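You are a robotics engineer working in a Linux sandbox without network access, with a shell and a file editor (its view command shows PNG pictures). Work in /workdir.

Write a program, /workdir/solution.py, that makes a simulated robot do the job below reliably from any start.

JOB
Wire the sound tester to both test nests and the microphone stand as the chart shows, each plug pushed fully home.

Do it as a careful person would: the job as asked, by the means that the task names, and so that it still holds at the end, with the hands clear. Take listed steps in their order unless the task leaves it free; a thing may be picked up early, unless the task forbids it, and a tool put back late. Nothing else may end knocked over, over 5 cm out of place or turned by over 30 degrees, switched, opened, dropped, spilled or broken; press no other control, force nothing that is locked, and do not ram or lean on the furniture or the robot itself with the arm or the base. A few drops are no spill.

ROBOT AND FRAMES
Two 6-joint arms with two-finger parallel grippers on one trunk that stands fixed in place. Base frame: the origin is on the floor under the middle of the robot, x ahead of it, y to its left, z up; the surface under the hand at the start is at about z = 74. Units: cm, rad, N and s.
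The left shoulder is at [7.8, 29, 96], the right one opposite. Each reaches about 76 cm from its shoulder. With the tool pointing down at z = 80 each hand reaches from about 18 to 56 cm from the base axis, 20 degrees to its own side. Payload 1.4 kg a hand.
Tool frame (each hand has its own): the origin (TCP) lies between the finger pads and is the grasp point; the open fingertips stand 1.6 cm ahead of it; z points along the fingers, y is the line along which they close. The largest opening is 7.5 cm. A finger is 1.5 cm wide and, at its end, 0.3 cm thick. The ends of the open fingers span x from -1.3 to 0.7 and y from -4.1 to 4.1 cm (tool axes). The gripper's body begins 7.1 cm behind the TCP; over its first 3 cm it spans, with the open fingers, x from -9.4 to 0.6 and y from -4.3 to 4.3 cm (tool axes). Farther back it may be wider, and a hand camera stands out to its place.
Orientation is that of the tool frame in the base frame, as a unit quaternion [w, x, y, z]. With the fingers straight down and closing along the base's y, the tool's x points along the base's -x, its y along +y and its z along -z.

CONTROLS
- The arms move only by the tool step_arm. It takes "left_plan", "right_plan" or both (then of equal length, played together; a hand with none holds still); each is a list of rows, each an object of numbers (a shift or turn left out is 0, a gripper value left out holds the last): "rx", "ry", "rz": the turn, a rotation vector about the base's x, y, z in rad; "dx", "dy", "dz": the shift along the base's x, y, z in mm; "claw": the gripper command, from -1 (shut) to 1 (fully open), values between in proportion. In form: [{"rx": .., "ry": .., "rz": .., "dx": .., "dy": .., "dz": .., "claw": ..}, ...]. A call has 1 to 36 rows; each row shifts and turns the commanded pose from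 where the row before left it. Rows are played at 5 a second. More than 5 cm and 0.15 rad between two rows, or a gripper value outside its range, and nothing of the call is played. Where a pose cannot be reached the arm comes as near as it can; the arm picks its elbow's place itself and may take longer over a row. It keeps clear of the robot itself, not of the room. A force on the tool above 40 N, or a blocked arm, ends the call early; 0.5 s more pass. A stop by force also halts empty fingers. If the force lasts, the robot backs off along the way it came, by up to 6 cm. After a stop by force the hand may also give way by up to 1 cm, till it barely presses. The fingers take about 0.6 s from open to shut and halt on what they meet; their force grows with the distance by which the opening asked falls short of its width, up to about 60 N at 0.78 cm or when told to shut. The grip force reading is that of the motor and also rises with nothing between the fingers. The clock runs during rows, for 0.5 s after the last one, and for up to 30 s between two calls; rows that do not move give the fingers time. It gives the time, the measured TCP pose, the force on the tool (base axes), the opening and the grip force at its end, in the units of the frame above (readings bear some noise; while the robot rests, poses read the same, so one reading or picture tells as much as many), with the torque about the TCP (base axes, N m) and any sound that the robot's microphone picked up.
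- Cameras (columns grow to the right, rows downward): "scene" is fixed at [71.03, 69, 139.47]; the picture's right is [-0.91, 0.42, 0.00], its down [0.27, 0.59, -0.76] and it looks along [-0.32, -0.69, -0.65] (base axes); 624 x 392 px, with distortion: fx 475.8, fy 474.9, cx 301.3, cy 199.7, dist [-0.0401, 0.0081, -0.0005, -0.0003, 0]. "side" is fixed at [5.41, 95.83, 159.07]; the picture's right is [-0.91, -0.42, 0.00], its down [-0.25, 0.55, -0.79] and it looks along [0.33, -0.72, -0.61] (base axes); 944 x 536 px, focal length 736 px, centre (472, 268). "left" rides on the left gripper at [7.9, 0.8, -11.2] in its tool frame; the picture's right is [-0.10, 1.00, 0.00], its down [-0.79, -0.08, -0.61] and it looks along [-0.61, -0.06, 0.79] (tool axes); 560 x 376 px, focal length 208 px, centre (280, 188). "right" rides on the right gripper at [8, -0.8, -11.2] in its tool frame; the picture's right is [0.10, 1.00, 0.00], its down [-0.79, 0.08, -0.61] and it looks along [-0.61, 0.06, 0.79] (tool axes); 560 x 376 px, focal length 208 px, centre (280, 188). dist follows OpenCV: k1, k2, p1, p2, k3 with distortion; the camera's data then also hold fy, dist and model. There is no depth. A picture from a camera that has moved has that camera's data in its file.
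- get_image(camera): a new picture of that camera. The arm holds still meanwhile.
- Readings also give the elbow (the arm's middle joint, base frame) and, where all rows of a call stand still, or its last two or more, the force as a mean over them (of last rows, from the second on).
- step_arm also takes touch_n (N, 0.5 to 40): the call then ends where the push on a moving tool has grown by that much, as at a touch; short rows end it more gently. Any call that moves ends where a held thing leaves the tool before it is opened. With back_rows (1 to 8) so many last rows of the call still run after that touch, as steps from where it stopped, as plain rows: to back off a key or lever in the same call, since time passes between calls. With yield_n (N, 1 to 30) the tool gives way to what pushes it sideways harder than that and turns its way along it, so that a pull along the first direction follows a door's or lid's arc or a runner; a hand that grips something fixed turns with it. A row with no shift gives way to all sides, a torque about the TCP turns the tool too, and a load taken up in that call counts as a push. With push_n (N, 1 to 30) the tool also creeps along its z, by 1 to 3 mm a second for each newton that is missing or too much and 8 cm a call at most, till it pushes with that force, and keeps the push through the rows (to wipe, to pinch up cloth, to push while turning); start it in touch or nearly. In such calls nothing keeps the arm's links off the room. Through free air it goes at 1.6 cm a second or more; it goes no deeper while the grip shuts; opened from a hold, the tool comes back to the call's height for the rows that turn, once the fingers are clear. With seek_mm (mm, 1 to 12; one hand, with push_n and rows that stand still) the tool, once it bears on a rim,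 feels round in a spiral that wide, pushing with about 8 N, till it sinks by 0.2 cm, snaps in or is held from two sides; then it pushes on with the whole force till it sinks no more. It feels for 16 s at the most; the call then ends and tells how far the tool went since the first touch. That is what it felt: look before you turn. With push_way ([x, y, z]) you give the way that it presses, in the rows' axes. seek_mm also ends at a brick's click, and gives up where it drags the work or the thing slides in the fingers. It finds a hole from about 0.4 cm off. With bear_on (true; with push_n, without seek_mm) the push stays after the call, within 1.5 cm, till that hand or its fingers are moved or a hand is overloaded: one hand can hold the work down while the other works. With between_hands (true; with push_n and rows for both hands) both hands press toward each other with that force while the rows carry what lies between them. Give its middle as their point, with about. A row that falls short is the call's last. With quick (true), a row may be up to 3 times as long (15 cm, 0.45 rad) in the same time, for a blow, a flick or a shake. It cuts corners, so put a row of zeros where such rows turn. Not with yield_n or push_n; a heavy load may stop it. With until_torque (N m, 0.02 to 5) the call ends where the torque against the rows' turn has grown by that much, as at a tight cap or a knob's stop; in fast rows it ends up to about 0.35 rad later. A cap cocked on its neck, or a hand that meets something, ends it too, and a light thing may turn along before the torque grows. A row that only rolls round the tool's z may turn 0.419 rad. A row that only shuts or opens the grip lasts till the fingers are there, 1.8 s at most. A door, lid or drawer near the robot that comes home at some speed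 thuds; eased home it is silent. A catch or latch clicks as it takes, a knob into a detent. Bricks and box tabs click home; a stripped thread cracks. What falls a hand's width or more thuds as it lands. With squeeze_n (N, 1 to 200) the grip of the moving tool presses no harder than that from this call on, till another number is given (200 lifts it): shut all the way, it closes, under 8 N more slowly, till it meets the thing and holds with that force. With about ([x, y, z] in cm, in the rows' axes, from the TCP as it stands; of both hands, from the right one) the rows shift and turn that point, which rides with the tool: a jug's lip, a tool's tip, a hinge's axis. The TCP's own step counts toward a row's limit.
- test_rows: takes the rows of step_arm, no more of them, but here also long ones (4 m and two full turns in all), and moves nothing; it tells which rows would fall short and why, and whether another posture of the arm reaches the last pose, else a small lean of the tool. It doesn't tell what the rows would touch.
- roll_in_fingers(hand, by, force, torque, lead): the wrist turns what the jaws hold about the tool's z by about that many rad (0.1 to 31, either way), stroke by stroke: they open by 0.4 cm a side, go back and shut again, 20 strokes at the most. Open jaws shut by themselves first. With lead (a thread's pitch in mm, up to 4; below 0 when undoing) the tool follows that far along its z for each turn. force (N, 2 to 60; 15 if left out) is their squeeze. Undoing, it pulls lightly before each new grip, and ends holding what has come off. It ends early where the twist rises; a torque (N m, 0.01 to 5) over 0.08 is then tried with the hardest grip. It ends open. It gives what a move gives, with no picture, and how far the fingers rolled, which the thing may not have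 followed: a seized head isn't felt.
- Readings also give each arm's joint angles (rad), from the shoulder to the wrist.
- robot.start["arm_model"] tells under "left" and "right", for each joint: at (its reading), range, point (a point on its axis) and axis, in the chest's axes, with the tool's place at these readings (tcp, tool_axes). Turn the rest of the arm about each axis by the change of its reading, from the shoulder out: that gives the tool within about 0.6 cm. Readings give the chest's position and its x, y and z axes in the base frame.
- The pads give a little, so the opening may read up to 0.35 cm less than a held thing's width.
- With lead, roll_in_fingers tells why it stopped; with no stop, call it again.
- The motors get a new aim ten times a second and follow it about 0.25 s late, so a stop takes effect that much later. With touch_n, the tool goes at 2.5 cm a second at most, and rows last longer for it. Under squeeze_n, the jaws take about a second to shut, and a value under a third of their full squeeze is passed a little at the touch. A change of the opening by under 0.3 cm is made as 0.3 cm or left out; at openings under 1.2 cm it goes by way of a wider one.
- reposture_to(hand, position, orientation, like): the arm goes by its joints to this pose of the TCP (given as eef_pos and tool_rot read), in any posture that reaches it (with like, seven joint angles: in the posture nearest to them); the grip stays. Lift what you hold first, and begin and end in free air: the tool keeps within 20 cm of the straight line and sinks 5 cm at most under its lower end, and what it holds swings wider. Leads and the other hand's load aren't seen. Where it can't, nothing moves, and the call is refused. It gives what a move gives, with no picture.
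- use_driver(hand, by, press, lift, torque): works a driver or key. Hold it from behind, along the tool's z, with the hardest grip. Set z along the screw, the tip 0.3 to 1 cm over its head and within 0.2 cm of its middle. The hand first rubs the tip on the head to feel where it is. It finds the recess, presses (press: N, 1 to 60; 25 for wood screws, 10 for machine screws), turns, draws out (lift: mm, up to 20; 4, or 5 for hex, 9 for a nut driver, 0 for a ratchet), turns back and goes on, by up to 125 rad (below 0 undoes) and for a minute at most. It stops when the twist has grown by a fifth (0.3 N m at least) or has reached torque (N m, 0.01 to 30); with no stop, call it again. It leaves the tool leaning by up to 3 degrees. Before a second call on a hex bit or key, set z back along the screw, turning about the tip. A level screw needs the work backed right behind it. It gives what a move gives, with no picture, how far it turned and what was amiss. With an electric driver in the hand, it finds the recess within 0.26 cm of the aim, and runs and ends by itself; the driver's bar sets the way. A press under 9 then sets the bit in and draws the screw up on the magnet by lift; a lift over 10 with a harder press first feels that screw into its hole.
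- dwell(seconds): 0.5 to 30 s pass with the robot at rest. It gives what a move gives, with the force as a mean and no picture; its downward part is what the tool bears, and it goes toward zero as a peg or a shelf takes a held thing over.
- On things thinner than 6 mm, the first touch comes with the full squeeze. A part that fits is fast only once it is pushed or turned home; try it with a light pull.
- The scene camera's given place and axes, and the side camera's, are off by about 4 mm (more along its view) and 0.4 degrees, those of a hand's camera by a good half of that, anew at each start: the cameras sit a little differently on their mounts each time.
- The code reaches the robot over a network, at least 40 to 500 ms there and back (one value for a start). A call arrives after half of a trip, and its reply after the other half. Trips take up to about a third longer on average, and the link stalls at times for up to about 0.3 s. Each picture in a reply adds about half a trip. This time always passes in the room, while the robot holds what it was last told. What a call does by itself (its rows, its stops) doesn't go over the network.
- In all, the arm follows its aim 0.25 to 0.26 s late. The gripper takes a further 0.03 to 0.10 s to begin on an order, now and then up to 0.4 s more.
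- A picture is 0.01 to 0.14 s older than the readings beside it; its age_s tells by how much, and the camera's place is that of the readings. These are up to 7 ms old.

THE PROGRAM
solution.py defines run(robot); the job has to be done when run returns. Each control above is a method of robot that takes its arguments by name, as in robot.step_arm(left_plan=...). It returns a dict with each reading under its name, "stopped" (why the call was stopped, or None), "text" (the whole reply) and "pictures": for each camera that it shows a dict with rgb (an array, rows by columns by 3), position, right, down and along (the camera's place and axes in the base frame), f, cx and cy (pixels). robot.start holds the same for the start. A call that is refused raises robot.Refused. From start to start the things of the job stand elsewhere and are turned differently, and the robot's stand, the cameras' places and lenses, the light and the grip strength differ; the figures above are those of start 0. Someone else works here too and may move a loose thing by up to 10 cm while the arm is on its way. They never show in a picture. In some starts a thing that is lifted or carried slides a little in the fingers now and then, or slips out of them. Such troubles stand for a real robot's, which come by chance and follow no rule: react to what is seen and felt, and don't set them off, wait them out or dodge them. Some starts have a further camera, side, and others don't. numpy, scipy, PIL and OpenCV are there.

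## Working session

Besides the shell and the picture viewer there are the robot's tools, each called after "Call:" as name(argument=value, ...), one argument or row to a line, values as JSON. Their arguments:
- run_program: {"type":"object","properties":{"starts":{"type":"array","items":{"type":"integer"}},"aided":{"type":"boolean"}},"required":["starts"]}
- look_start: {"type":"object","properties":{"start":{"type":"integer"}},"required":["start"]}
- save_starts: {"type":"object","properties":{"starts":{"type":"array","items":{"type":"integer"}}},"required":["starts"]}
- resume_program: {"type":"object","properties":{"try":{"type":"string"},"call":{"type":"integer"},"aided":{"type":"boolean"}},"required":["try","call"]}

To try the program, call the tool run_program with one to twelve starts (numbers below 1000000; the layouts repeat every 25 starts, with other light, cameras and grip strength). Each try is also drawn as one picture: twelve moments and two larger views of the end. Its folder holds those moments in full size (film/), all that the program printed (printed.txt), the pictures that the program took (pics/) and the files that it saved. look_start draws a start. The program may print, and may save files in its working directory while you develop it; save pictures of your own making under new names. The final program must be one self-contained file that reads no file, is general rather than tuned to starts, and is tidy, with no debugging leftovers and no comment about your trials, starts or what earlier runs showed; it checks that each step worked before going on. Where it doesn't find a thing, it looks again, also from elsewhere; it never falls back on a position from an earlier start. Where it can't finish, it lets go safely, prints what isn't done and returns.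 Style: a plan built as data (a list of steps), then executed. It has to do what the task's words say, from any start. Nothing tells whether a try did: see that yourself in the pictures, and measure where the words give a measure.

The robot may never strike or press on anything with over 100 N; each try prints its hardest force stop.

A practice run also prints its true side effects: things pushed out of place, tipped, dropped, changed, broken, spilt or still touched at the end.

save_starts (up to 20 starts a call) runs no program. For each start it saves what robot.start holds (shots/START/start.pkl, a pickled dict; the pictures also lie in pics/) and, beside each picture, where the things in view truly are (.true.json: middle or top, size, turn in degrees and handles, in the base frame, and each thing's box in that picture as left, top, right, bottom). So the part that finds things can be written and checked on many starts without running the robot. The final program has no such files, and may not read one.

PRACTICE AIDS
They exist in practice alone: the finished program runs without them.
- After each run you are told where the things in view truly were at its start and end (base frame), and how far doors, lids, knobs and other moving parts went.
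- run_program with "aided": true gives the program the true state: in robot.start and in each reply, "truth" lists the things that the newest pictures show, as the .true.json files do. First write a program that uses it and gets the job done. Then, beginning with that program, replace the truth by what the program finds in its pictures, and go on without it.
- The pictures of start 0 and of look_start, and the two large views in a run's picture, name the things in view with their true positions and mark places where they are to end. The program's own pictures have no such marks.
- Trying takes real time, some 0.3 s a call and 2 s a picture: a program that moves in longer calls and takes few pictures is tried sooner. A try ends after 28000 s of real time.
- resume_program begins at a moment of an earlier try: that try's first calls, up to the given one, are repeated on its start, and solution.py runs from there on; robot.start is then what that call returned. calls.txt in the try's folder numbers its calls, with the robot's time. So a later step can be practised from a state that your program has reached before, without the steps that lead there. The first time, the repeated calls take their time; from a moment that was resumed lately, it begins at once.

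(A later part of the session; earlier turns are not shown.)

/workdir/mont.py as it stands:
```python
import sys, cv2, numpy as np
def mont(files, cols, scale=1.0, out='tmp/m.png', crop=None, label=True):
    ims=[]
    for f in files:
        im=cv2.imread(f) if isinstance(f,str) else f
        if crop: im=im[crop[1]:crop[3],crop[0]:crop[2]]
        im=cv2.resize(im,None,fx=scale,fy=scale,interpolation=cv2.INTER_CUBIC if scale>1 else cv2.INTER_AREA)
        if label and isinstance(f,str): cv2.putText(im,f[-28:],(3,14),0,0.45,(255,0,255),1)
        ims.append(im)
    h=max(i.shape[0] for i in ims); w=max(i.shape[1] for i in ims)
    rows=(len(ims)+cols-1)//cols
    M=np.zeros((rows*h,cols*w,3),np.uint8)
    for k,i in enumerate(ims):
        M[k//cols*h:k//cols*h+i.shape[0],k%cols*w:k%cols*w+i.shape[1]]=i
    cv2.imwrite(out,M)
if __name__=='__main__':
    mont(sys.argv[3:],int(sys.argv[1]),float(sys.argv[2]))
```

Call:
run_program(
  starts=[0,1,2,3,4,5],
  aided=true,
)

```text
start 0: the program ran to its end; ended at 866 s after 554 calls; force stops 2, the hardest at 40 N; side effects: none; picture: runs/011_start0/film.png
truly, at the start (base frame, cm): red lead middle [47.4, 26.9, 74.2]; red plug middle [43.3, 34.8, 74.6], turned -114.0 degrees; red plug middle [41.2, 30.0, 74.6], turned -114.0 degrees; white lead middle [43.8, 11.9, 74.3]; white plug middle [33.8, 14.7, 74.6], turned -97.0 degrees; white plug middle [33.2, 9.6, 74.6], turned -97.0 degrees; white lead middle [42.6, -4.9, 74.3]; white plug middle [34.3, 2.8, 74.6], turned -120.0 degrees; white plug middle [31.7, -1.6, 74.6], turned -120.0 degrees; red lead middle [35.0, -3.7, 74.7]; red plug middle [24.2, -3.9, 74.6], turned -74.0 degrees; red plug middle [25.6, -8.9, 74.6], turned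 -74.0 degrees; yellow lead middle [39.5, -29.4, 74.3]; yellow plug middle [31.2, -20.4, 74.7], turned -125.0 degrees; yellow plug middle [28.2, -24.6, 74.7], turned -125.0 degrees; test speaker middle [63.8, -16.0, 80.6], turned -90.0 degrees
truly, at the end (base frame, cm): red lead middle [57.0, 18.0, 85.7]; red plug middle [53.0, 25.3, 79.8], turned -94.0 degrees; red plug middle [53.0, 15.0, 80.3], turned -103.0 degrees; white lead middle [52.7, 18.3, 81.9]; white plug middle [53.0, 10.5, 80.1], turned -109.0 degrees; white plug middle [53.0, 30.6, 79.5], turned -27.0 degrees; white lead middle [57.2, -6.2, 86.9]; white plug middle [53.0, 6.0, 80.1], turned -64.0 degrees; white plug middle [53.1, -18.6, 79.6], turned -37.0 degrees; red lead middle [58.5, -4.5, 85.3]; red plug middle [53.0, 1.5, 80.3], turned -121.0 degrees; red plug middle [53.0, -13.4, 79.7], turned -78.0 degrees; yellow lead middle [56.8, -16.0, 84.6]; yellow plug middle [53.0, -3.0, 79.4], turned 121.0 degrees; yellow plug middle [53.0, -28.2, 78.7], turned -96.0 degrees
tester POWER 1: stopped in row 5 (left hand): the force on the tool passed its limit at 40 N (the readings are from after the stop); the commanded pose is now the measured one
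tester POWER 1: the fingers missed the plug
tester POWER 2: stopped in row 10 (left hand): the force on the tool passed its limit at 40 N (the readings are from after the stop); the commanded pose is now the measured one
nest 2 AUDIO: the plug has moved out of reach

start 1: the program ran to its end; ended at 1079 s after 578 calls; force stops 0; side effects: none; picture: runs/011_start1/film.png
truly, at the start (base frame, cm): red lead middle [42.3, 16.6, 74.3]; red plug middle [35.3, 22.1, 74.6], turned -71.0 degrees; red plug middle [37.0, 17.2, 74.6], turned -71.0 degrees; white lead middle [39.3, 2.2, 74.3]; white plug middle [29.3, 5.1, 74.6], turned -95.0 degrees; white plug middle [28.9, -0.1, 74.6], turned -96.0 degrees; white lead middle [34.3, -0.9, 74.6]; white plug middle [23.6, -4.9, 74.6], turned -56.0 degrees; white plug middle [26.5, -9.2, 74.6], turned -56.0 degrees; red lead middle [36.9, -15.5, 74.3]; red plug middle [26.2, -15.1, 74.6], turned -78.0 degrees; red plug middle [27.2, -20.1, 74.6], turned -79.0 degrees; yellow lead middle [40.0, -32.2, 74.3]; yellow plug middle [29.3, -35.5, 74.7], turned -63.0 degrees; yellow plug middle [31.6, -40.1, 74.7], turned -63.0 degrees; test speaker middle [58.8, -26.0, 80.6], turned -90.0 degrees
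truly, at the end (base frame, cm): red lead middle [48.4, 5.9, 83.8]; red plug middle [48.0, 15.4, 79.7], turned -116.0 degrees; red plug middle [48.0, 5.1, 80.3], turned -118.0 degrees; white lead middle [51.4, 10.6, 87.0]; white plug middle [48.0, 0.5, 80.1], turned -124.0 degrees; white plug middle [48.0, 20.6, 79.5], turned 47.0 degrees; white lead middle [49.9, -17.0, 86.0]; white plug middle [48.0, -4.0, 80.2], turned -76.0 degrees; white plug middle [48.0, -28.6, 79.5], turned -81.0 degrees; red lead middle [54.3, -15.1, 85.8]; red plug middle [48.0, -8.5, 80.3], turned -101.0 degrees; red plug middle [48.1, -23.4, 79.8], turned -82.0 degrees; yellow lead middle [53.0, -26.2, 84.8]; yellow plug middle [48.0, -13.0, 79.3], turned -82.0 degrees; yellow plug middle [48.0, -38.2, 78.7], turned -107.0 degrees; test speaker middle [58.8, -26.0, 80.6], turned -90.0 degrees
tester POWER 1: the plug isn't where it was
tester POWER 1: the plug isn't where it was
nest 2 AUDIO: the fingers missed the plug

start 2: the program ran to its end; ended at 1338 s after 718 calls; force stops 0; side effects: none; picture: runs/011_start2/film.png
truly, at the start (base frame, cm): red lead middle [40.2, 43.0, 74.3]; red plug middle [29.1, 41.4, 74.6], turned -68.0 degrees; red plug middle [31.0, 36.6, 74.6], turned -68.0 degrees; white lead middle [36.4, 23.3, 74.3]; white plug middle [25.5, 24.1, 74.6], turned -81.0 degrees; white plug middle [26.3, 19.0, 74.6], turned -81.0 degrees; white lead middle [41.0, 8.3, 74.3]; white plug middle [30.9, 13.5, 74.6], turned -104.0 degrees; white plug middle [29.6, 8.5, 74.6], turned -104.0 degrees; red lead middle [36.0, -3.4, 74.3]; red plug middle [26.5, 1.7, 74.6], turned -104.0 degrees; red plug middle [25.3, -3.3, 74.6], turned -104.0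 degrees; yellow lead middle [47.6, -12.0, 74.3]; yellow plug middle [41.1, -10.5, 74.7], turned -105.0 degrees; yellow plug middle [39.7, -15.5, 74.7], turned -105.0 degrees; test speaker middle [63.8, -6.0, 80.6], turned -90.0 degrees
truly, at the end (base frame, cm): red lead middle [59.0, 29.8, 82.5]; red plug middle [53.0, 35.4, 79.8], turned -81.0 degrees; red plug middle [53.0, 25.0, 80.3], turned -42.0 degrees; white lead middle [52.9, 26.1, 78.4]; white plug middle [39.2, 23.5, 74.6], turned -68.0 degrees; white plug middle [53.0, 20.5, 80.1], turned -99.0 degrees; white lead middle [48.1, 5.4, 79.1]; white plug middle [53.0, 16.0, 80.1], turned -108.0 degrees; white plug middle [32.8, -1.6, 74.6], turned -68.0 degrees; red lead middle [57.9, 4.6, 87.5]; red plug middle [53.0, 11.5, 80.3], turned -161.0 degrees; red plug middle [53.0, -3.4, 79.7], turned -61.0 degrees; yellow lead middle [43.2, -12.7, 79.6]; yellow plug middle [28.0, -14.8, 74.7], turned -94.0 degrees; yellow plug middle [53.0, -18.2, 78.7], turned -80.0 degrees; test speaker middle [63.8, 38.0, 80.6], turned -90.0 degrees
tester MIC: the plug isn't where it was
tester MIC: the plug has moved out of reach
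tester MIC: the plug has moved out of reach
tester MIC: the plug has moved out of reach
tester MIC: the plug has moved out of reach
tester MIC: the plug has moved out of reach
Not done: tester MIC
nest 1 AUDIO: the plug isn't where it was
nest 1 AUDIO: the plug isn't where it was
nest 1 AUDIO: the plug isn't where it was
nest 1 AUDIO: the plug isn't where it was
nest 1 AUDIO: the plug isn't where it was
nest 1 AUDIO: the plug isn't where it was
Not done: nest 1 AUDIO
nest 2 AUDIO: the plug has moved out of reach
nest 2 AUDIO: the plug has moved out of reach
nest 2 AUDIO: the plug has moved out of reach
nest 2 AUDIO: the plug has moved out of reach
nest 2 AUDIO: the plug has moved out of reach
nest 2 AUDIO: the plug has moved out of reach
Not done: nest 2 AUDIO

start 3: the program ran to its end; ended at 1153 s after 732 calls; force stops 2, the hardest at 40 N; side effects: none; picture: runs/011_start3/film.png
truly, at the start (base frame, cm): red lead middle [48.3, 20.1, 75.8]; red plug middle [40.5, 24.8, 74.6], turned -81.0 degrees; red plug middle [41.4, 19.7, 74.6], turned -81.0 degrees; white lead middle [37.1, 10.7, 74.3]; white plug middle [26.1, 11.0, 74.6], turned -78.0 degrees; white plug middle [27.2, 6.0, 74.6], turned -78.0 degrees; white lead middle [42.9, -6.0, 74.3]; white plug middle [34.1, 1.2, 74.6], turned -116.0 degrees; white plug middle [31.8, -3.5, 74.6], turned -116.0 degrees; red lead middle [45.7, -16.7, 74.5]; red plug middle [38.1, -10.7, 74.6], turned -112.0 degrees; red plug middle [36.1, -15.5, 74.6], turned -112.0 degrees; yellow lead middle [44.8, -33.5, 74.3]; yellow plug middle [35.3, -35.0, 74.7], turned -96.0 degrees; yellow plug middle [34.7, -40.1, 74.7], turned -96.0 degrees; test speaker middle [63.8, -21.0, 80.6], turned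 -90.0 degrees
truly, at the end (base frame, cm): red lead middle [47.2, 17.1, 77.7]; red plug middle [53.0, 20.4, 79.8], turned -67.0 degrees; red plug middle [37.0, 20.6, 74.6], turned -80.0 degrees; white lead middle [51.1, 13.3, 82.0]; white plug middle [53.0, 5.5, 80.2], turned -116.0 degrees; white plug middle [53.0, 25.6, 79.6], turned -45.0 degrees; white lead middle [53.7, -11.5, 84.9]; white plug middle [53.0, 1.0, 80.1], turned -68.0 degrees; white plug middle [53.0, -23.6, 79.5], turned -39.0 degrees; red lead middle [56.5, -8.7, 87.5]; red plug middle [53.0, -3.5, 80.3], turned -87.0 degrees; red plug middle [53.0, -18.4, 79.7], turned -83.0 degrees; yellow lead middle [54.3, -21.0, 85.2]; yellow plug middle [53.0, -33.2, 78.8], turned -94.0 degrees; yellow plug middle [53.0, -8.0, 79.4], turned -38.0 degrees
nest 1 POWER: stopped in row 4 (left hand): the force on the tool passed its limit at 40 N (the readings are from after the stop); the commanded pose is now the measured one
tester POWER 1: the plug has moved out of reach
tester POWER 1: the plug isn't where it was
tester POWER 1: the plug isn't where it was
tester POWER 1: the plug isn't where it was
tester POWER 1: the plug isn't where it was
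stopped in row 4 (left hand): the force on the tool passed its limit at 40 N (the readings are from after the stop); the commanded pose is now the measured one
Not done: tester POWER 1
tester POWER 2: the plug has moved out of reach
tester MIC: the plug has moved out of reach
nest 1 AUDIO: the plug isn't where it was
nest 1 AUDIO: the plug has moved out of reach
nest 1 AUDIO: the plug isn't where it was
nest 1 AUDIO: the plug has moved out of reach
nest 1 AUDIO: the plug isn't where it was

start 4: the program ran to its end; ended at 827 s after 545 calls; force stops 0; side effects: none; picture: runs/011_start4/film.png
truly, at the start (base frame, cm): red lead middle [34.8, 27.1, 74.3]; red plug middle [23.7, 27.7, 74.6], turned -80.0 degrees; red plug middle [24.6, 22.6, 74.6], turned -80.0 degrees; white lead middle [37.3, 3.5, 74.3]; white plug middle [27.1, 7.5, 74.6], turned -98.0 degrees; white plug middle [26.4, 2.3, 74.6], turned -98.0 degrees; white lead middle [40.4, -2.4, 74.5]; white plug middle [35.3, -4.0, 74.6], turned -125.0 degrees; white plug middle [32.4, -8.2, 74.6], turned -124.0 degrees; red lead middle [33.5, -8.8, 74.5]; red plug middle [22.7, -7.0, 74.6], turned -79.0 degrees; red plug middle [23.6, -12.1, 74.6], turned -79.0 degrees; yellow lead middle [35.8, -20.6, 74.3]; yellow plug middle [24.1, -24.4, 74.7], turned -60.0 degrees; yellow plug middle [26.7, -28.9, 74.7], turned -60.0 degrees; test speaker middle [58.8, 23.0, 80.6], turned -90.0 degrees
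truly, at the end (base frame, cm): red lead middle [54.0, 13.8, 86.9]; red plug middle [48.0, 20.4, 79.7], turned -100.0 degrees; red plug middle [48.0, 10.0, 80.3], turned -62.0 degrees; white lead middle [47.1, 13.1, 81.7]; white plug middle [48.0, 25.6, 79.5], turned 105.0 degrees; white plug middle [48.0, 5.5, 80.1], turned -121.0 degrees; white lead middle [43.1, -1.7, 77.3]; white plug middle [48.0, 1.0, 80.1], turned -129.0 degrees; white plug middle [33.2, -9.5, 74.6], turned -128.0 degrees; red lead middle [54.0, -11.5, 84.5]; red plug middle [48.0, -3.5, 80.3], turned -53.0 degrees; red plug middle [48.0, -18.4, 79.8], turned -47.0 degrees; yellow lead middle [49.3, -20.2, 81.8]; yellow plug middle [48.0, -8.0, 79.3], turned -85.0 degrees; yellow plug middle [48.0, -33.2, 78.8], turned -93.0 degrees; test speaker middle [58.8, 23.0, 80.6], turned -90.0 degrees
nest 2 POWER: the plug has moved out of reach
nest 2 POWER: the plug isn't where it was
tester AUDIO 2: the fingers missed the plug
nest 2 AUDIO: the plug isn't where it was
nest 2 AUDIO: the plug isn't where it was
nest 2 AUDIO: the plug isn't where it was
nest 2 AUDIO: the plug isn't where it was
nest 2 AUDIO: the plug isn't where it was
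nest 2 AUDIO: the plug isn't where it was
Not done: nest 2 AUDIO

start 5: the program ran to its end; ended at 1035 s after 489 calls; force stops 2, the hardest at 54 N; side effects: none; picture: runs/011_start5/film.png
truly, at the start (base frame, cm): red lead middle [41.0, 15.6, 74.3]; red plug middle [30.8, 20.2, 74.6], turned -101.0 degrees; red plug middle [29.8, 15.1, 74.6], turned -101.0 degrees; white lead middle [47.2, 3.9, 75.5]; white plug middle [40.6, 2.4, 74.6], turned -83.0 degrees; white plug middle [41.2, -2.7, 74.6], turned -83.0 degrees; white lead middle [40.0, 2.3, 74.5]; white plug middle [29.8, 7.2, 74.6], turned -104.0 degrees; white plug middle [28.5, 2.2, 74.6], turned -104.0 degrees; red lead middle [37.7, -11.5, 74.3]; red plug middle [27.1, -12.8, 74.6], turned -69.0 degrees; red plug middle [28.9, -17.6, 74.6], turned -69.0 degrees; yellow lead middle [47.0, -24.6, 74.3]; yellow plug middle [38.4, -21.6, 74.7], turned -88.0 degrees; yellow plug middle [38.6, -26.8, 74.7], turned -88.0 degrees; test speaker middle [63.8, -21.0, 80.6], turned -90.0 degrees
truly, at the end (base frame, cm): red lead middle [58.9, 13.8, 87.2]; red plug middle [53.0, 20.4, 79.7], turned -100.0 degrees; red plug middle [53.0, 10.0, 80.3], turned -61.0 degrees; white lead middle [48.2, -2.8, 77.8]; white plug middle [53.0, 1.0, 80.1], turned -131.0 degrees; white plug middle [38.3, -11.1, 74.6], turned -82.0 degrees; white lead middle [51.8, 13.2, 81.3]; white plug middle [53.0, 25.6, 79.5], turned 89.0 degrees; white plug middle [53.0, 5.5, 80.1], turned -63.0 degrees; red lead middle [56.5, -9.8, 89.0]; red plug middle [53.0, -3.5, 80.4], turned -104.0 degrees; red plug middle [53.0, -18.4, 79.8], turned -76.0 degrees; yellow lead middle [54.3, -20.2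, 83.5]; yellow plug middle [53.0, -33.2, 78.8], turned -93.0 degrees; yellow plug middle [53.0, -8.0, 79.3], turned -73.0 degrees; test speaker middle [63.8, 23.0, 80.6], turned -90.0 degrees
stopped in row 9 (left hand): the force on the tool passed its limit at 40 N (the readings are from after the stop); the commanded pose is now the measured one
nest 2 AUDIO: stopped in row 10 (left hand): the force on the tool passed its limit at 54 N (the readings are from after the stop); the commanded pose is now the measured one
nest 2 AUDIO: the plug isn't where it was
nest 2 AUDIO: the plug isn't where it was
nest 2 AUDIO: the plug isn't where it was
nest 2 AUDIO: the plug isn't where it was
nest 2 AUDIO: the plug isn't where it was
Not done: nest 2 AUDIO
```

```bash
cd /workdir; for s in 2 3; do echo "##### $s"; grep -v '^      F\|TEXT\|peck\|contact' runs/011_start$s/out.txt | cut -c1-200 | awk '/^==/{n=$2$3$4; c[n]++; p=(c[n]<=3)} p' | head -150; done | cut -c1-170 | head -c 15000
```

```text
##### 2
== nest 1 POWER t=23
  survey 1 [np.float64(0.73)] #11 r (-25,25,21)1.0 (-23,20,20)1.0 | r (-29,-19,-13)1.0 (-28,-14,-13)1.0 | y (-14,-31,-13)0.9 (-12,-26,-14)0.9 | w (-29,8,9)0.9 (-28,3,9)0.
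   ends [0, 1] ready [0, 1] crowd [np.float64(0.03), np.float64(0.02)]
    above q0.86 #13 r(-25.4,24.8,22)0.93 err [-0.1  -0.01  0.  ] 0 tilt 90 crowd 0.21
    shut 1.08
     snapped True 16
== tester POWER 1 t=80
  survey 1 [np.float64(0.74)] #42 r (-20,19,-11)0.9 | r (-29,-19,-12)1.0 (-28,-14,-12)1.0 | y (-14,-32,-13)0.9 (-12,-26,-17)0.8 | w (-29,8,8)0.9 (-28,3,8)0.9 | w (-25,-7,
   ends [0] ready [0] crowd [np.float64(0.01)]
    above q0.00 #44 r(-20.7,19.0,-12)1.03 err [-0.07  0.39  0.  ] 0 tilt 90 crowd 0.21
    shut 1.05
     snapped True 16
== nest 2 POWER t=140
  survey 1 [np.float64(0.89)] #77 r (-29,-19,-13)1.0 (-28,-14,-16)0.9 | y (-14,-32,-12)0.8 (-12,-26,-15)0.8 | w (-29,8,9)0.9 (-28,3,9)0.9 | w (-25,-7,-14)0.9 (-23,-2,-15)
   ends [0, 1] ready [0, 1] crowd [np.float64(0.0), np.float64(0.05)]
    above q0.15 #80 r(-29.6,-19.0,-13)1.04 err [-0.44 -0.04  0.  ] 0 tilt 90 crowd 0.17
    shut 1.08
     snapped True 19
== tester POWER 2 t=212
  survey 1 [np.float64(0.87)] #117 r (-23,-14,6)1.0 | y (-14,-31,-14)0.9 (-12,-26,-16)0.8 | w (-29,8,9)0.9 (-28,3,9)1.0 | w (-25,-7,-13)0.9 (-23,-2,-15)0.9
   ends [0] ready [0] crowd [np.float64(0.01)]
    above q0.67 #120 r(-23.5,-14.1,6)1.03 err [-0.1   0.01  0.  ] 0 tilt 90 crowd 0.20
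    shut 1.08
     snapped True 13
== stand MIC t=278
  survey 1 [np.float64(0.87)] #155 y (-14,-31,-14)0.8 (-12,-26,-17)0.8 | w (-29,8,9)0.9 (-28,3,9)1.0 | w (-25,-7,-13)0.9 (-23,-2,-15)0.9
   ends [0, 1] ready [] crowd [np.float64(0.03), np.float64(0.19)]
   relocate right Grip(pitch=0.0, pin_ahead=False) #155 y(-13.6,-31.5,-14)0.81 err [ 0.15 -0.1   0.  ] 0 tilt 90 -> [-21.5 -32.    0.7] [-0.97  0.25 -0.  ]
    above q0.83 #157 y(-13.7,-31.5,-13)1.00 err [ 0.08 -0.1  -0.  ] 1 tilt 90 crowd 0.26
    shut 1.29
    above q0.61 #169 y(-21.7,-32.3,-13)0.83 err [-0.03 -0.08 -0.  ] 1 tilt 90 crowd 0.22
    shut 1.33
     snapped True 19
== tester MIC t=379
  survey 1 [np.float64(0.89)] #208 y (-13,-26,-42)0.8 | w (-29,8,9)1.0 (-28,3,9)0.9 | w (-25,-7,-13)0.9 (-23,-2,-15)0.9
   ends [0] ready [] crowd [np.float64(0.06)]
   relocate right Grip(pitch=0.0, pin_ahead=False) #208 y(-12.8,-26.4,-42)0.85 err [ 0.11 -0.14  0.  ] 1 tilt 90 -> [-20.  -26.    0.7] [-0.88 -0.48 -0.  ]
    above q0.71 #210 y(-12.9,-26.3,-42)1.01 err [ 0.01 -0.06 -0.  ] 1 tilt 90 crowd 0.06
    shut 1.29
   SETBACK the plug isn't where it was
== tester MIC t=432
  survey 1 [np.float64(0.89)] #236 y (-18,-26,-35)0.9 | w (-29,8,8)1.0 (-28,3,8)0.9 | w (-25,-7,-14)0.9 (-23,-2,-14)0.9
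   ends [0] ready [] crowd [np.float64(0.04)]
   relocate right Grip(pitch=0.0, pin_ahead=False) #236 y(-18.0,-25.9,-35)0.92 err [ 0.11 -0.12  0.  ] -1 tilt 90 -> [-24.5 -22.    0.7] [-0.97 -0.25 -0.  ]
    above q0.73 #238 y(-18.2,-25.9,-33)1.03 err [-0.06 -0.03 -0.  ] 0 tilt 90 crowd 0.01
    shut 1.29
    above q0.94 #254 y(-21.9,-21.6,-36)0.48 err [ 0.07 -0.05 -0.  ] 1 tilt 90 crowd 0.20
   SETBACK the plug has moved out of reach
== tester MIC t=486
  survey 1 [np.float64(0.91)] #261 y (-22,-21,-38)1.0 | w (-29,8,8)0.9 (-28,3,8)1.0 | w (-25,-7,-14)0.9 (-23,-2,-15)0.9
   ends [0] ready [] crowd [np.float64(0.01)]
   relocate left Grip(pitch=0.0, pin_ahead=False) #261 y(-21.9,-21.5,-38)0.96 err [0.04 0.04 0.  ] 0 tilt 90 -> [-27.5 -24.    0.7] [-0.97 -0.25 -0.  ]
    above q0.72 #264 y(-21.9,-21.5,-40)0.74 err [ 0.03  0.   -0.  ] -2 tilt 90 crowd 0.05
    shut 1.33
    above q0.00 #283 y(-26.3,-22.7,-27)0.71 err [-0.07  0.16 -0.  ] 0 tilt 90 crowd 0.17
   SETBACK the plug has moved out of reach
== tester MIC t=545
  survey 1 [np.float64(0.88)] #290 y (-26,-23,-27)1.0 | w (-29,8,9)0.9 (-28,3,8)1.0 | w (-25,-7,-13)0.9 (-23,-2,-16)0.9
   ends [0] ready [] crowd [np.float64(0.02)]
   relocate left Grip(pitch=0.0, pin_ahead=False) #290 y(-26.3,-22.9,-27)0.98 err [-0.02 -0.04  0.  ] 0 tilt 90 -> [-23.  -20.    0.7] [-0.97 -0.25 -0.  ]
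    above q0.77 #293 y(-26.3,-22.9,-28)0.57 err [-0.05 -0.   -0.  ] 0 tilt 90 crowd 0.00
    shut 1.33
    above q0.79 #312 y(-21.6,-19.0,-34)0.61 err [-0.13 -0.02 -0.  ] 2 tilt 90 crowd 0.22
   SETBACK the plug has moved out of reach
== tester MIC t=605
  survey 1 [np.float64(0.86)] #319 y (-21,-19,-37)0.9 | w (-29,8,8)0.9 (-28,3,10)1.0 | w (-25,-7,-14)0.9 (-23,-2,-15)0.9
   ends [0] ready [] crowd [np.float64(0.04)]
   relocate left Grip(pitch=0.0, pin_ahead=False) #319 y(-21.5,-19.1,-37)0.91 err [ 0.04 -0.06  0.  ] 0 tilt 90 -> [-26.  -22.    0.7] [-0.97 -0.25 -0.  ]
    above q0.68 #322 y(-21.7,-19.1,-37)0.75 err [-0.17 -0.08 -0.  ] 0 tilt 90 crowd 0.03
    shut 1.29
    above q0.84 #340 y(-25.1,-20.9,-30)0.46 err [-0.07 -0.03 -0.  ] 0 tilt 90 crowd 0.25
   SETBACK the plug has moved out of reach
== tester MIC t=663
  survey 1 [np.float64(0.89)] #347 y (-25,-21,-29)1.0 | w (-29,8,9)0.9 (-28,3,9)1.0 | w (-25,-7,-14)0.9 (-23,-2,-15)0.9
   ends [0] ready [] crowd [np.float64(0.01)]
   relocate left Grip(pitch=0.0, pin_ahead=False) #347 y(-25.0,-20.9,-29)0.96 err [ 0.   -0.07  0.  ] 0 tilt 90 -> [-26.  -32.    0.7] [-0.88 -0.48 -0.  ]
    above q0.82 #350 y(-25.1,-21.0,-29)0.67 err [-0.05 -0.11 -0.  ] 0 tilt 90 crowd 0.06
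    shut 1.29
    above q0.00 #365 y(-25.5,-30.9,-3)0.68 err [-0.01 -0.13 -0.  ] 0 tilt 90 crowd 0.27
   SETBACK the plug has moved out of reach
== tester AUDIO 1 t=718
  survey 1 [np.float64(0.79)] #371 y (-26,-31,-3)0.7 | w (-29,8,8)0.9 (-28,3,8)0.9 | w (-25,-7,-13)0.9 (-23,-2,-13)1.0
   ends [1, 0] ready [1, 0] crowd [np.float64(0.06), np.float64(0.07)]
    above q1.00 #373 w(-28.4,2.7,8)0.93 err [-0.41 -0.06  0.  ] 0 tilt 90 crowd 0.15
    shut 1.08
     snapped True 13
== nest 1 AUDIO t=782
  survey 1 [np.float64(0.73)] #408 y (-26,-31,-3)0.7 | w (-17,9,8)0.9 | w (-25,-7,-12)1.0 (-23,-2,-14)1.0
   ends [0] ready [] crowd [np.float64(0.0)]
   relocate left Grip(pitch=0.0, pin_ahead=False) #408 w(-17.4,9.3,8)0.90 err [0.1  0.09 0.  ] 1 tilt 90 -> [-20.    6.    0.6] [-1. -0. -0.]
    above q0.72 #410 w(-17.5,9.3,8)0.96 err [-0.    0.04  0.  ] 1 tilt 90 crowd 0.00
    shut 1.08
   SETBACK the plug isn't where it was
== nest 1 AUDIO t=826
  survey 1 [np.float64(0.76)] #434 y (-26,-31,-3)0.7 | w (-15,7,20)0.8 | w (-25,-7,-14)1.0 (-23,-2,-14)1.0
   ends [0] ready [] crowd [np.float64(0.01)]
   relocate left Grip(pitch=0.0, pin_ahead=False) #434 w(-15.0,7.3,20)0.84 err [0.18 0.09 0.  ] 0 tilt 90 -> [-21.5   6.    0.6] [-0.97 -0.25 -0.  ]
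    above q0.74 #436 w(-15.2,7.3,20)0.97 err [0.05 0.04 0.  ] 0 tilt 90 crowd 0.06
    shut 1.08
   SETBACK the plug isn't where it was
== nest 1 AUDIO t=863
  survey 2 [np.float64(0.77), np.float64(0.84)] #457 y (-25,-31,-3)1.0 | w (-14,8,21)0.9 | w (-25,-7,-14)0.9 (-23,-2,-14)1.0
   ends [0] ready [] crowd [np.float64(0.0)]
   relocate left Grip(pitch=0.0, pin_ahead=False) #457 w(-13.8,7.7,21)0.92 err [0.13 0.08 0.  ] 0 tilt 90 -> [-20.    8.    0.6] [-1. -0. -0.]
    above q0.73 #460 w(-13.9,7.7,22)0.96 err [0.02 0.05 0.  ] 0 tilt 90 crowd 0.10
    shut 1.05
   SETBACK the plug isn't where it was
== tester AUDIO 2 t=1026
  survey 1 [np.float64(0.86)] #546 y (-25,-31,-1)1.0 | w (-15,7,21)0.9 | w (-25,-7,-13)0.9 (-23,-2,-15)0.9
   ends [1, 0] ready [1, 0] crowd [np.float64(0.02), np.float64(0.06)]
    above q0.67 #549 w(-23.5,-2.2,-16)0.95 err [-0.14 -0.01  0.  ] -2 tilt 90 crowd 0.21
    shut 1.08
     snapped True 10
== nest 2 AUDIO t=1085
  survey 1 [np.float64(0.83)] #577 y (-25,-31,-2)1.0 | w (-15,7,21)0.9 | w (-24,-8,0)0.9
   ends [0] ready [] crowd [np.float64(0.03)]
   relocate right Grip(pitch=0.0, pin_ahead=False) #577 w(-24.4,-7.7,0)0.91 err [ 0.02 -0.03  0.  ] 0 tilt 90 -> [-20.  -16.    0.6] [-0.97  0.25 -0.  ]
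    above q0.71 #579 w(-24.4,-7.7,1)0.97 err [-0.01 -0.02  0.  ] 0 tilt 90 crowd 0.04
    shut 1.05
    above q0.81 #598 w(-19.5,-16.5,15)0.51 err [0.38 0.12 0.  ] 0 tilt 90 crowd 0.19
   SETBACK the plug has moved out of reach
== nest 2 AUDIO t=1135
  survey 1 [np.float64(0.86)] #604 y (-25,-31,-4)1.0 | w (-15,7,21)0.9 | w (-20,-17,16)0.9
   ends [0] ready [] crowd [np.float64(0.0)]
   relocate right Grip(pitch=0.0, pin_ahead=False) #604 w(-19.7,-16.6,16)0.92 err [0.11 0.03 0.  ] 0 tilt 90 -> [-20.  -20.    0.6] [-1. -0. -0.]
    above q0.76 #606 w(-19.8,-16.7,16)0.96 err [ 0.09 -0.02  0.  ] 0 tilt 90 crowd 0.00
    shut 1.05
    above q0.54 #620 w(-19.4,-20.9,28)0.69 err [ 0.69 -0.46  0.  ] 0 tilt 90 crowd 0.19
   SETBACK the plug has moved out of reach
== nest 2 AUDIO t=1174
  survey 1 [np.float64(0.84)] #626 y (-25,-31,-2)1.0 | w (-15,7,21)0.9 | w (-20,-20,28)0.9
   ends [0] ready [] crowd [np.float64(0.0)]
   relocate right Grip(pitch=0.0, pin_ahead=False) #626 w(-19.9,-20.5,28)0.91 err [ 0.11 -0.04  0.  ] 0 tilt 90 -> [-23.  -16.    0.6] [-1. -0. -0.]
    above q0.78 #628 w(-19.7,-20.4,29)0.89 err [0.3  0.06 0.  ] 0 tilt 90 crowd 0.01
    shut 1.08
    above q0.84 #642 w(-23.0,-16.3,18)0.97 err [-0.04 -0.17  0.  ] 1 tilt 90 crowd 0.19
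   SETBACK the plug has moved out of reach
##### 3
== nest 1 POWER t=24
  survey 1 [np.float64(0.73)] #13 r (-13,19,9)0.7 (-14,24,8)1.0 | r (-18,-16,-22)1.0 (-16,-11,-22)1.0 | y (-18,-36,-4)0.8 (-19,-41,-3)0.8 | w (-27,5,13)0.9 (-28,10,10)1.0
   ends [1, 0] ready [] crowd [np.float64(0.02), np.float64(0.19)]
   relocate left Grip(pitch=0.0, pin_ahead=False) #13 r(-13.7,23.6,8)0.96 err [0.28 0.06 0.  ] 0 tilt 90 -> [-21.5  20.    0.6] [-1. -0. -0.]
    above q0.83 #15 r(-14.0,23.6,9)1.05 err [0.02 0.04 0.  ] 0 tilt 90 crowd 0.07
    shut 1.06
    above q0.00 #27 r(-21.3,19.7,8)1.01 err [-0.23 -0.13  0.  ] 0 tilt 90 crowd 0.26
STOP 28 stopped in row 4 (left hand): the force on the tool passed its limit at 40 N (the readings are from after the stop); the commanded pose is now the measured one
   SETBACK stopped in row 4 (left hand): the force on the tool passed its limit at 40 N (the readings are from after the stop); the commanded pose is now the measured one
== nest 1 POWER t=59
  survey 1 [np.float64(0.77)] #34 r (-15,19,-14)0.9 (-21,18,22)1.0 | r (-18,-16,-22)1.0 (-16,-11,-22)1.0 | y (-18,-36,-4)0.8 (-19,-41,-3)0.8 | w (-27,5,12)0.9 (-28,10,12)
   ends [1, 0] ready [1] crowd [np.float64(0.05), np.float64(0.01)]
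    above q0.90 #36 r(-20.8,18.1,22)1.05 err [-0.09 -0.02  0.  ] 0 tilt 90 crowd 0.19
    shut 1.03
     snapped True 13
== tester POWER 1 t=104
  survey 1 [np.float64(0.75)] #63 r (-15,19,-1)0.9 | r (-18,-16,-21)1.0 (-16,-11,-21)1.0 | y (-18,-36,-4)0.8 (-19,-41,-3)0.8 | w (-27,5,11)0.9 (-28,10,11)1.0 | w (-22,-4,
   ends [0] ready [] crowd [np.float64(0.02)]
   relocate left Grip(pitch=0.0, pin_ahead=False) #63 r(-15.2,18.6,-1)0.93 err [ 0.26  0.04 -0.2 ] 0 tilt 82 -> [-21.5  20.    0.6] [-1. -0. -0.]
    above q0.74 #65 r(-15.3,18.5,-2)1.05 err [ 0.22 -0.06 -0.2 ] -1 tilt 82 crowd 0.01
    shut 1.08
    above q0.75 #77 r(-18.8,19.2,-3)0.77 err [-0.13 -0.12 -0.2 ] -7 tilt 83 crowd 0.30
   SETBACK the plug has moved out of reach
== tester POWER 1 t=135
  survey 1 [np.float64(0.74)] #83 r (-19,19,-1)1.0 | r (-18,-16,-22)1.0 (-16,-11,-22)1.0 | y (-18,-36,-4)0.8 (-19,-41,-3)0.8 | w (-27,5,12)0.9 (-28,10,11)1.0 | w (-22,-4,
   ends [0] ready [] crowd [np.float64(0.03)]
   relocate left Grip(pitch=0.0, pin_ahead=False) #83 r(-18.6,19.3,-1)0.97 err [ 0.08  0.05 -0.2 ] -5 tilt 82 -> [-23.   22.    0.6] [-0.97  0.25 -0.  ]
    above q0.73 #85 r(-18.6,19.3,-3)1.04 err [ 0.1   0.01 -0.2 ] -7 tilt 82 crowd 0.03
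    shut 1.08
   SETBACK the plug isn't where it was
== tester POWER 1 t=167
  survey 1 [np.float64(0.76)] #103 r (-15,20,-10)0.9 | r (-18,-16,-22)1.0 (-16,-11,-22)1.0 | y (-18,-36,-4)0.8 (-19,-41,-3)0.8 | w (-27,5,12)0.9 (-28,10,12)0.9 | w (-22,-
   ends [0] ready [] crowd [np.float64(0.02)]
   relocate left Grip(pitch=0.0, pin_ahead=False) #103 r(-15.4,20.0,-10)0.94 err [ 0.14  0.04 -0.2 ] -7 tilt 81 -> [-21.5  20.    0.6] [-0.97  0.25 -0.  ]
    above q0.76 #105 r(-15.5,19.9,-11)1.05 err [ 0.06 -0.1  -0.2 ] -8 tilt 81 crowd 0.03
    shut 1.08
   SETBACK the plug isn't where it was
== nest 2 POWER t=345
  survey 1 [np.float64(0.83)] #214 r (-17,20,7)1.0 | r (-18,-16,-21)0.9 (-16,-11,-21)0.8 | y (-18,-36,-6)0.8 (-19,-41,-3)0.8 | w (-27,5,11)1.0 (-28,10,11)1.0 | w (-22,-4,
   ends [0, 1] ready [] crowd [np.float64(0.0), np.float64(0.03)]
   relocate right Grip(pitch=0.0, pin_ahead=False) #214 r(-18.2,-15.9,-21)0.92 err [0.13 0.05 0.  ] 0 tilt 90 -> [-26.  -20.    0.6] [-0.97  0.25 -0.  ]
    above q0.67 #216 r(-18.1,-15.9,-21)1.02 err [0.24 0.06 0.  ] 0 tilt 90 crowd 0.01
    shut 1.06
    above q0.78 #229 r(-26.5,-20.0,-13)0.59 err [-0.12  0.14  0.  ] 0 tilt 90 crowd 0.20
    shut 1.08
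     snapped True 13
== tester POWER 2 t=412
  survey 1 [np.float64(0.87)] #257 r (-17,20,9)1.0 | r (-16,-11,-7)0.8 | y (-18,-36,-6)0.7 (-19,-41,-4)0.8 | w (-27,5,11)1.0 (-28,10,11)1.0 | w (-22,-4,-27)0.8 (-20,1,-27
   ends [0] ready [] crowd [np.float64(0.13)]
   relocate right Grip(pitch=0.0, pin_ahead=False) #257 r(-15.8,-10.7,-7)0.83 err [ 0.21  0.18 -0.3 ] 7 tilt 77 -> [-20.  -16.    0.6] [-0.97  0.25 -0.  ]
    above q0.75 #259 r(-15.9,-10.8,-9)0.94 err [ 0.12  0.07 -0.3 ] 5 tilt 77 crowd 0.08
    shut 1.08
    above q0.86 #273 r(-19.8,-16.2,10)0.90 err [-0.13 -0.05 -0.2 ] 6 tilt 83 crowd 0.17
   SETBACK the plug has moved out of reach
== tester POWER 2 t=446
  survey 1 [np.float64(0.83)] #279 r (-17,20,9)1.0 | r (-20,-16,9)0.9 | y (-18,-36,-7)0.8 (-19,-41,-4)0.8 | w (-27,5,10)0.9 (-28,10,11)1.0 | w (-22,-4,-26)0.8 (-20,1,-27)
   ends [0] ready [] crowd [np.float64(0.0)]
   relocate right Grip(pitch=0.0, pin_ahead=False) #279 r(-19.5,-16.1,9)0.89 err [ 0.15  0.05 -0.2 ] 5 tilt 83 -> [-24.5 -20.    0.6] [-1. -0. -0.]
    above q0.75 #281 r(-19.5,-16.2,9)1.02 err [ 0.21  0.   -0.2 ] 5 tilt 83 crowd 0.00
    shut 1.06
    above q0.97 #293 r(-22.5,-19.8,13)1.02 err [ 0.05 -0.07 -0.1 ] 0 tilt 86 crowd 0.18
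    shut 1.08
     snapped True 10
== stand MIC t=513
  survey 1 [np.float64(0.85)] #325 r (-17,20,8)1.0 | y (-18,-36,-7)0.8 (-19,-41,-6)0.8 | w (-27,5,11)1.0 (-28,10,10)1.0 | w (-22,-4,-25)0.8 (-20,1,-27)0.9
   ends [1, 0] ready [] crowd [np.float64(0.25), np.float64(0.04)]
   relocate right Grip(pitch=0.0, pin_ahead=False) #325 y(-18.1,-36.0,-7)0.76 err [ 0.11 -0.05  0.  ] -1 tilt 90 -> [-20.  -32.    0.7] [-1. -0. -0.]
    above q0.73 #327 y(-18.1,-35.9,-8)0.95 err [ 0.07  0.01 -0.  ] -2 tilt 90 crowd 0.23
    shut 1.31
    above q0.52 #341 y(-20.2,-31.7,-10)1.01 err [-0.12  0.2  -0.  ] 0 tilt 90 crowd 0.40
    shut 1.33
     snapped True 13
== tester MIC t=586
  survey 1 [np.float64(0.84)] #373 r (-17,20,8)1.0 | y (-17,-40,7)0.7 | w (-27,5,10)0.9 (-28,10,10)1.0 | w (-22,-4,-26)0.8 (-20,1,-26)0.9
   ends [0] ready [] crowd [np.float64(0.19)]
   relocate right Grip(pitch=0.0, pin_ahead=False) #373 y(-16.6,-40.2,7)0.75 err [ 0.15 -0.09 -0.1 ] -1 tilt 86 -> [-20.  -32.    0.7] [-1. -0. -0.]
    above q0.76 #375 y(-16.8,-40
```

```bash
cd /workdir && for s in 0 3 5; do echo "#### $s"; grep -B4 -A1 '^STOP' runs/011_start$s/out.txt | cut -c1-210; done; grep -h TEXT runs/011_start*/out.txt | awk '{$2=""; print}' | cut -c1-90 | sort | uniq -c | sort -rn | head
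```

```text
#### 0
   relocate left Grip(pitch=0.0, pin_ahead=False) #54 r(-13.2,24.5,-17)0.94 err [ 0.31  0.19 -0.4 ] -3 tilt 75 -> [-21.5  20.    0.6] [-0.97  0.25 -0.  ]
    above q0.79 #56 r(-13.3,24.4,-22)1.04 err [ 0.21 -0.03 -0.4 ] -8 tilt 75 crowd 0.05
    contact [ 0.01  0.01 -0.14]
    shut 1.07
STOP 64 stopped in row 5 (left hand): the force on the tool passed its limit at 40 N (the readings are from after the stop); the commanded pose is now the measured one
     TEXT 64 stops so far: 1, the hardest at 40 N
--
    contact [ 0.2  -0.21 -0.1 ]
     TEXT 174 stops so far: 1, the hardest at 40 N
     TEXT 175 stops so far: 1, the hardest at 40 N
     TEXT 176 stops so far: 1, the hardest at 40 N
STOP 177 stopped in row 10 (left hand): the force on the tool passed its limit at 40 N (the readings are from after the stop); the commanded pose is now the measured one
     TEXT 177 stops so far: 2, the hardest at 40 N
#### 3
    contact [ 0.01 -0.15 -0.06]
    shut 1.06
    contact [ 0.05 -0.06 -0.06]
    above q0.00 #27 r(-21.3,19.7,8)1.01 err [-0.23 -0.13  0.  ] 0 tilt 90 crowd 0.26
STOP 28 stopped in row 4 (left hand): the force on the tool passed its limit at 40 N (the readings are from after the stop); the commanded pose is now the measured one
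     TEXT 28 stops so far: 1, the hardest at 40 N
--
     TEXT 200 stops so far: 1, the hardest at 40 N
      F10 q0.52 seen [-0.2   0.03 -0.62] #201 sh -0.75 e26 op 1.08 rd [-0.2   0.03 -0.87] F [-4.  1. 14.] rot [-0.   0.5  0. ] | true-est [0.27 0.01 0.47] tilt 3
     TEXT 202 stops so far: 1, the hardest at 40 N
      F13 q0.51 seen [-0.35  0.26 -0.82] #203 sh -0.75 e26 op 1.08 rd [-0.35  0.26 -1.14] F [-7. -0. 18.] rot [0.1 0.7 0.4] | true-est [ 0.41 -0.21  0.64] tilt 3
STOP 204 stopped in row 4 (left hand): the force on the tool passed its limit at 40 N (the readings are from after the stop); the commanded pose is now the measured one
     TEXT 204 stops so far: 2, the hardest at 40 N
#### 5
      F 6 q0.68 seen [ 0.09  0.01 -0.42] #355 sh 0.28 e13 op 1.08 rd [-0.05 -0.27 -0.64] F [1. 1. 5.] rot [ 0.  -0.1  0.3] | true-est [ 0.05 -0.04  0.02] tilt 2
      F10 q0.64 seen [ 0.07  0.04 -0.86] #357 sh 0.28 e13 op 1.08 rd [-0.17 -0.31 -1.24] F [ 0. -0. 10.] rot [-0.1 -0.   0.3] | true-est [ 0.07 -0.08  0.06] tilt 2
      F10 q0.64 seen [ 0.08  0.04 -0.87] #359 sh 0.28 e13 op 1.08 rd [-0.15 -0.17 -1.29] F [-4.  0. 13.] rot [-0.  -0.   0.3] | true-est [ 0.06 -0.07  0.07] tilt 2
      F13 q0.66 seen [ 0.07  0.03 -1.02] #361 sh 0.28 e13 op 1.08 rd [-0.37 -0.11 -1.65] F [-3. -0. 16.] rot [-0.  -0.4  0.7] | true-est [0.03 0.02 0.02] tilt 2
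STOP 362 stopped in row 9 (left hand): the force on the tool passed its limit at 40 N (the readings are from after the stop); the commanded pose is now the measured one
     TEXT 362 heard: snap
--
    contact [ 0.05 -0.12  0.07]
     TEXT 385 stops so far: 1, the hardest at 40 N
     TEXT 386 stops so far: 1, the hardest at 40 N
     TEXT 387 stops so far: 1, the hardest at 40 N
STOP 388 stopped in row 10 (left hand): the force on the tool passed its limit at 54 N (the readings are from after the stop); the commanded pose is now the measured one
     TEXT 388 stops so far: 2, the hardest at 54 N
    661 TEXT  stops so far: 2, the hardest at 40 N
    250 TEXT  stops so far: 1, the hardest at 40 N
     87 TEXT  stops so far: 2, the hardest at 54 N
     54 TEXT  heard: snap
      7 TEXT  the left forearm leant on something, up to 5 N
      4 TEXT  the right forearm leant on something, up to 7 N
      3 TEXT  the left forearm leant on something, up to 9 N
      3 TEXT  the left forearm leant on something, up to 7 N
      2 TEXT  the right forearm leant on something, up to 6 N
      2 TEXT  the right forearm leant on something, up to 20 N
```

View /workdir/runs/011_start3/film.png

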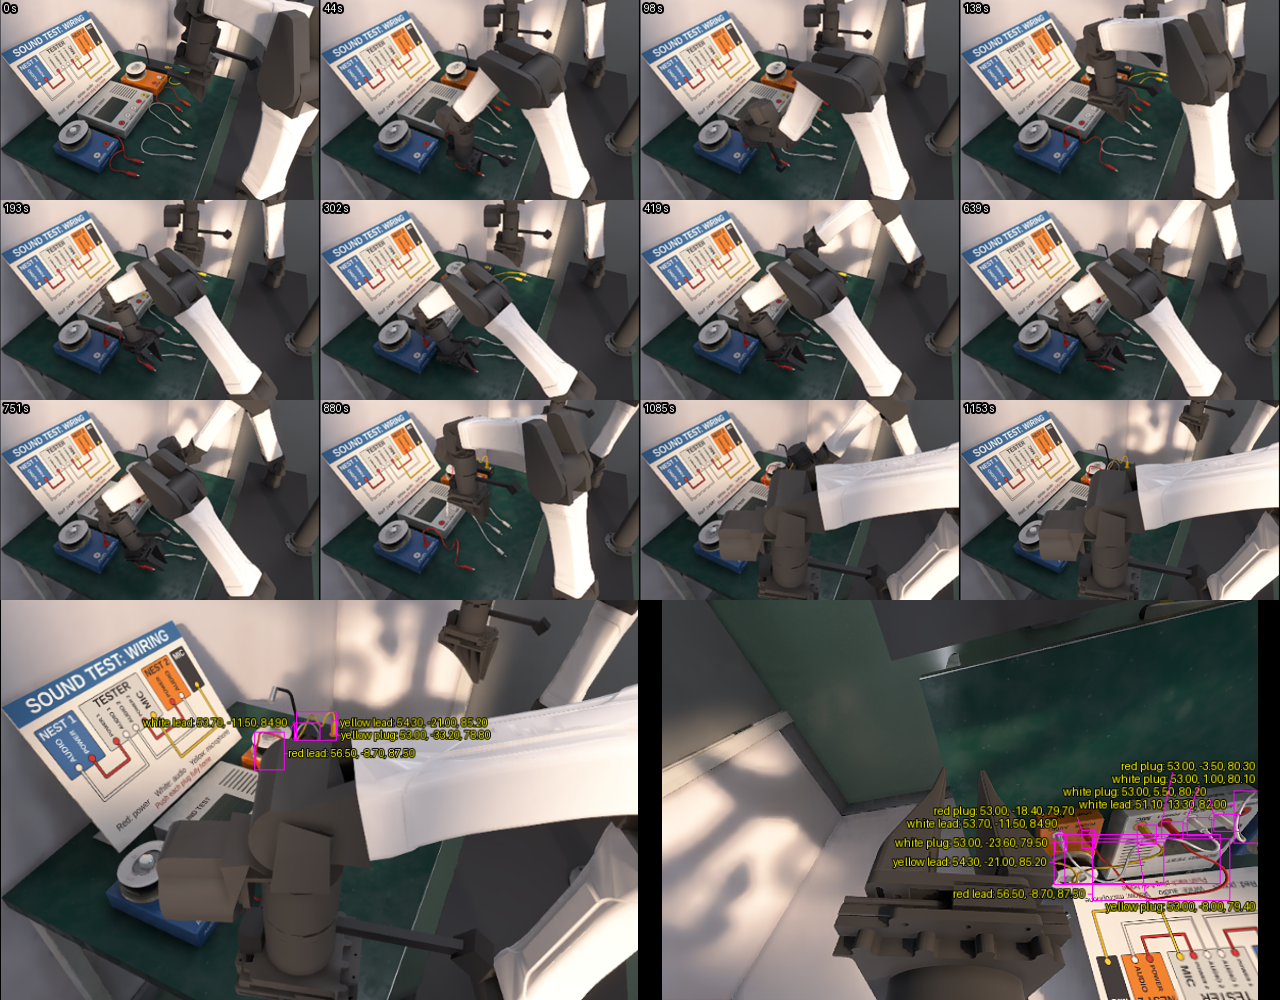

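```bash
cd /workdir && for s in 0 1 2 3 4 5; do echo "#### $s"; grep -v 'stops so far' runs/011_start$s/out.txt | awk '/^==/{h=$0} /leant/{ if(prev !~ /leant/) print h " :: " substr(prev,1,110); printf "     %s %s N\n", $2, $(NF-1)} {prev=$0}' | head -14; done; sed -n 20,32p runs/011_start3/calls.txt | cut -c1-250
```

```text
#### 0
== tester POWER 1 t=118 ::     above q0.58 #72 r(-20.7,20.4,5)1.05 err [-0.01  0.13  0.  ] 0 tilt 90 crowd 0.25
     73 5 N
     74 9 N
     75 11 N
     76 14 N
     77 15 N
     78 31 N
== tester POWER 1 t=118 ::     contact [0.69 0.01 0.91]
     79 31 N
     80 26 N
== tester POWER 1 t=118 ::    SETBACK the fingers missed the plug
     81 25 N
     82 25 N
== tester POWER 1 t=141 ::     above q0.63 #88 r(-20.5,20.0,6)1.05 err [-0.05  0.04  0.  ] 0 tilt 90 crowd 0.22
#### 1
== nest 2 AUDIO t=776 ::     above q0.71 #427 w(-20.3,-18.0,24)1.02 err [-0.13 -0.04 -0.3 ] 18 tilt 73 crowd 0.17
     431 20 N
== nest 2 AUDIO t=776 ::     contact [0.03 0.1  0.97]
     432 20 N
     433 10 N
== nest 2 AUDIO t=828 ::     above q0.70 #441 w(-20.3,-18.0,33)1.01 err [-0.24  0.06 -0.3 ] 17 tilt 78 crowd 0.18
     445 7 N
     446 17 N
== nest 2 AUDIO t=828 ::     contact [ 0.06 -0.02  0.66]
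     447 17 N
     448 11 N
== nest 2 AUDIO t=828 ::     shut 1.07
     449 11 N
== nest 2 AUDIO t=828 ::       F 6 q0.63 seen [ 0.61  0.07 -0.05] #532 sh -0.22 e42 op 1.09 rd [ 0.5   0.04 -0.25] F [-2. -0.  8.] rot 
#### 2
#### 3
== tester POWER 1 t=263 ::     above q0.18 #178 r(-20.8,19.7,-1)0.93 err [-0.05 -0.13 -0.2 ] -6 tilt 82 crowd 0.22
     179 5 N
     180 7 N
     181 7 N
     182 9 N
     183 11 N
     184 14 N
== tester POWER 1 t=263 ::     contact [ 0.88 -0.22  0.22]
     185 10 N
     186 9 N
== tester POWER 1 t=263 ::     shut 1.10
     187 8 N
#### 4
#### 5
20 40.9 s step_arm
21 42.4 s step_arm
22 44.0 s step_arm
23 45.2 s step_arm
24 46.8 s step_arm
25 48.6 s step_arm
26 52.1 s step_arm
27 52.2 s get_image
28 54.0 s step_arm
29 55.4 s step_arm
30 57.6 s step_arm
31 58.5 s reposture_to
32 59.3 s reposture_to
```

```bash
cd /workdir && cat > v.py <<'EOF'
"view pictures: v.py cols scale run:start:n[,n..] ...   (nearest picture at or before call n; suffix + for the first after)"
import sys,glob,os
from mont import *
fs=[]; a=sys.argv[3:]; crop=None
if a[0].startswith('c'): crop=tuple(map(int,a[0][1:].split(','))); a=a[1:]
for x in a:
    run,st,ns=x.split(':'); d=sorted(glob.glob('runs/*%s_start%s'%(run,st)))[-1]
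    P=sorted((int(os.path.basename(f).split('_')[0]),f) for f in glob.glob(d+'/pics/*.png'))
    for n in ns.split(','):
        fs.append([f for k,f in P if k>int(n[:-1])][0] if n[-1]=='+' else [f for k,f in P if k<=int(n)][-1])
mont(fs,int(sys.argv[1]),float(sys.argv[2]),crop=crop)
EOF
python3 v.py 3 0.9 11:3:27,28+,178 11:0:56,64+,72 11:0:177,177+ 11:5:388; grep -v 'stops so far' runs/011_start0/out.txt | grep -B6 -A3 'STOP 177' | cut -c1-160;  grep -v 'stops so far' runs/011_start5/out.txt | grep -B6 -A3 'STOP 388' | cut -c1-160
```

```text
   ends [0] ready [] crowd [np.float64(0.09)]
   relocate left Grip(pitch=0.0, pin_ahead=False) #157 r(-24.4,-10.7,-2)0.93 err [0.01 0.13 0.  ] 0 tilt 90 -> [-24.5 -18.    0.6] [-1. -0. -0.]
    above q0.71 #160 r(-24.3,-10.7,-3)1.02 err [0.08 0.1  0.  ] 0 tilt 90 crowd 0.06
    contact [-0.02  0.02 -0.17]
    shut 1.04
    contact [ 0.2  -0.21 -0.1 ]
STOP 177 stopped in row 10 (left hand): the force on the tool passed its limit at 40 N (the readings are from after the stop); the commanded pose is now the mea
     TEXT 177 stopped in row 10 (left hand): the force on the tool passed its limit at 40 N (the readings are from after the stop); the commanded pose is now th
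   SETBACK stopped in row 10 (left hand): the force on the tool passed its limit at 40 N (the readings are from after the stop); the commanded pose is now the m
== tester POWER 2 t=291
   ends [0] ready [] crowd [np.float64(0.01)]
   relocate left Grip(pitch=0.0, pin_ahead=True) #368 w(-10.1,-4.7,25)0.85 err [ 0.33  0.22 -0.4 ] 6 tilt 72 -> [-20.  -16.    0.6] [-0.97 -0.25 -0.  ]
    above q0.66 #371 w(-10.7,-5.0,21)0.81 err [-0.24 -0.11 -0.4 ] 2 tilt 72 crowd 0.00
    contact [-0.03 -0.27 -0.2 ]
    shut 1.08
    contact [ 0.05 -0.12  0.07]
STOP 388 stopped in row 10 (left hand): the force on the tool passed its limit at 54 N (the readings are from after the stop); the commanded pose is now the mea
     TEXT 388 stopped in row 10 (left hand): the force on the tool passed its limit at 54 N (the readings are from after the stop); the commanded pose is now th
   SETBACK stopped in row 10 (left hand): the force on the tool passed its limit at 54 N (the readings are from after the stop); the commanded pose is now the m
== nest 2 AUDIO t=827
```

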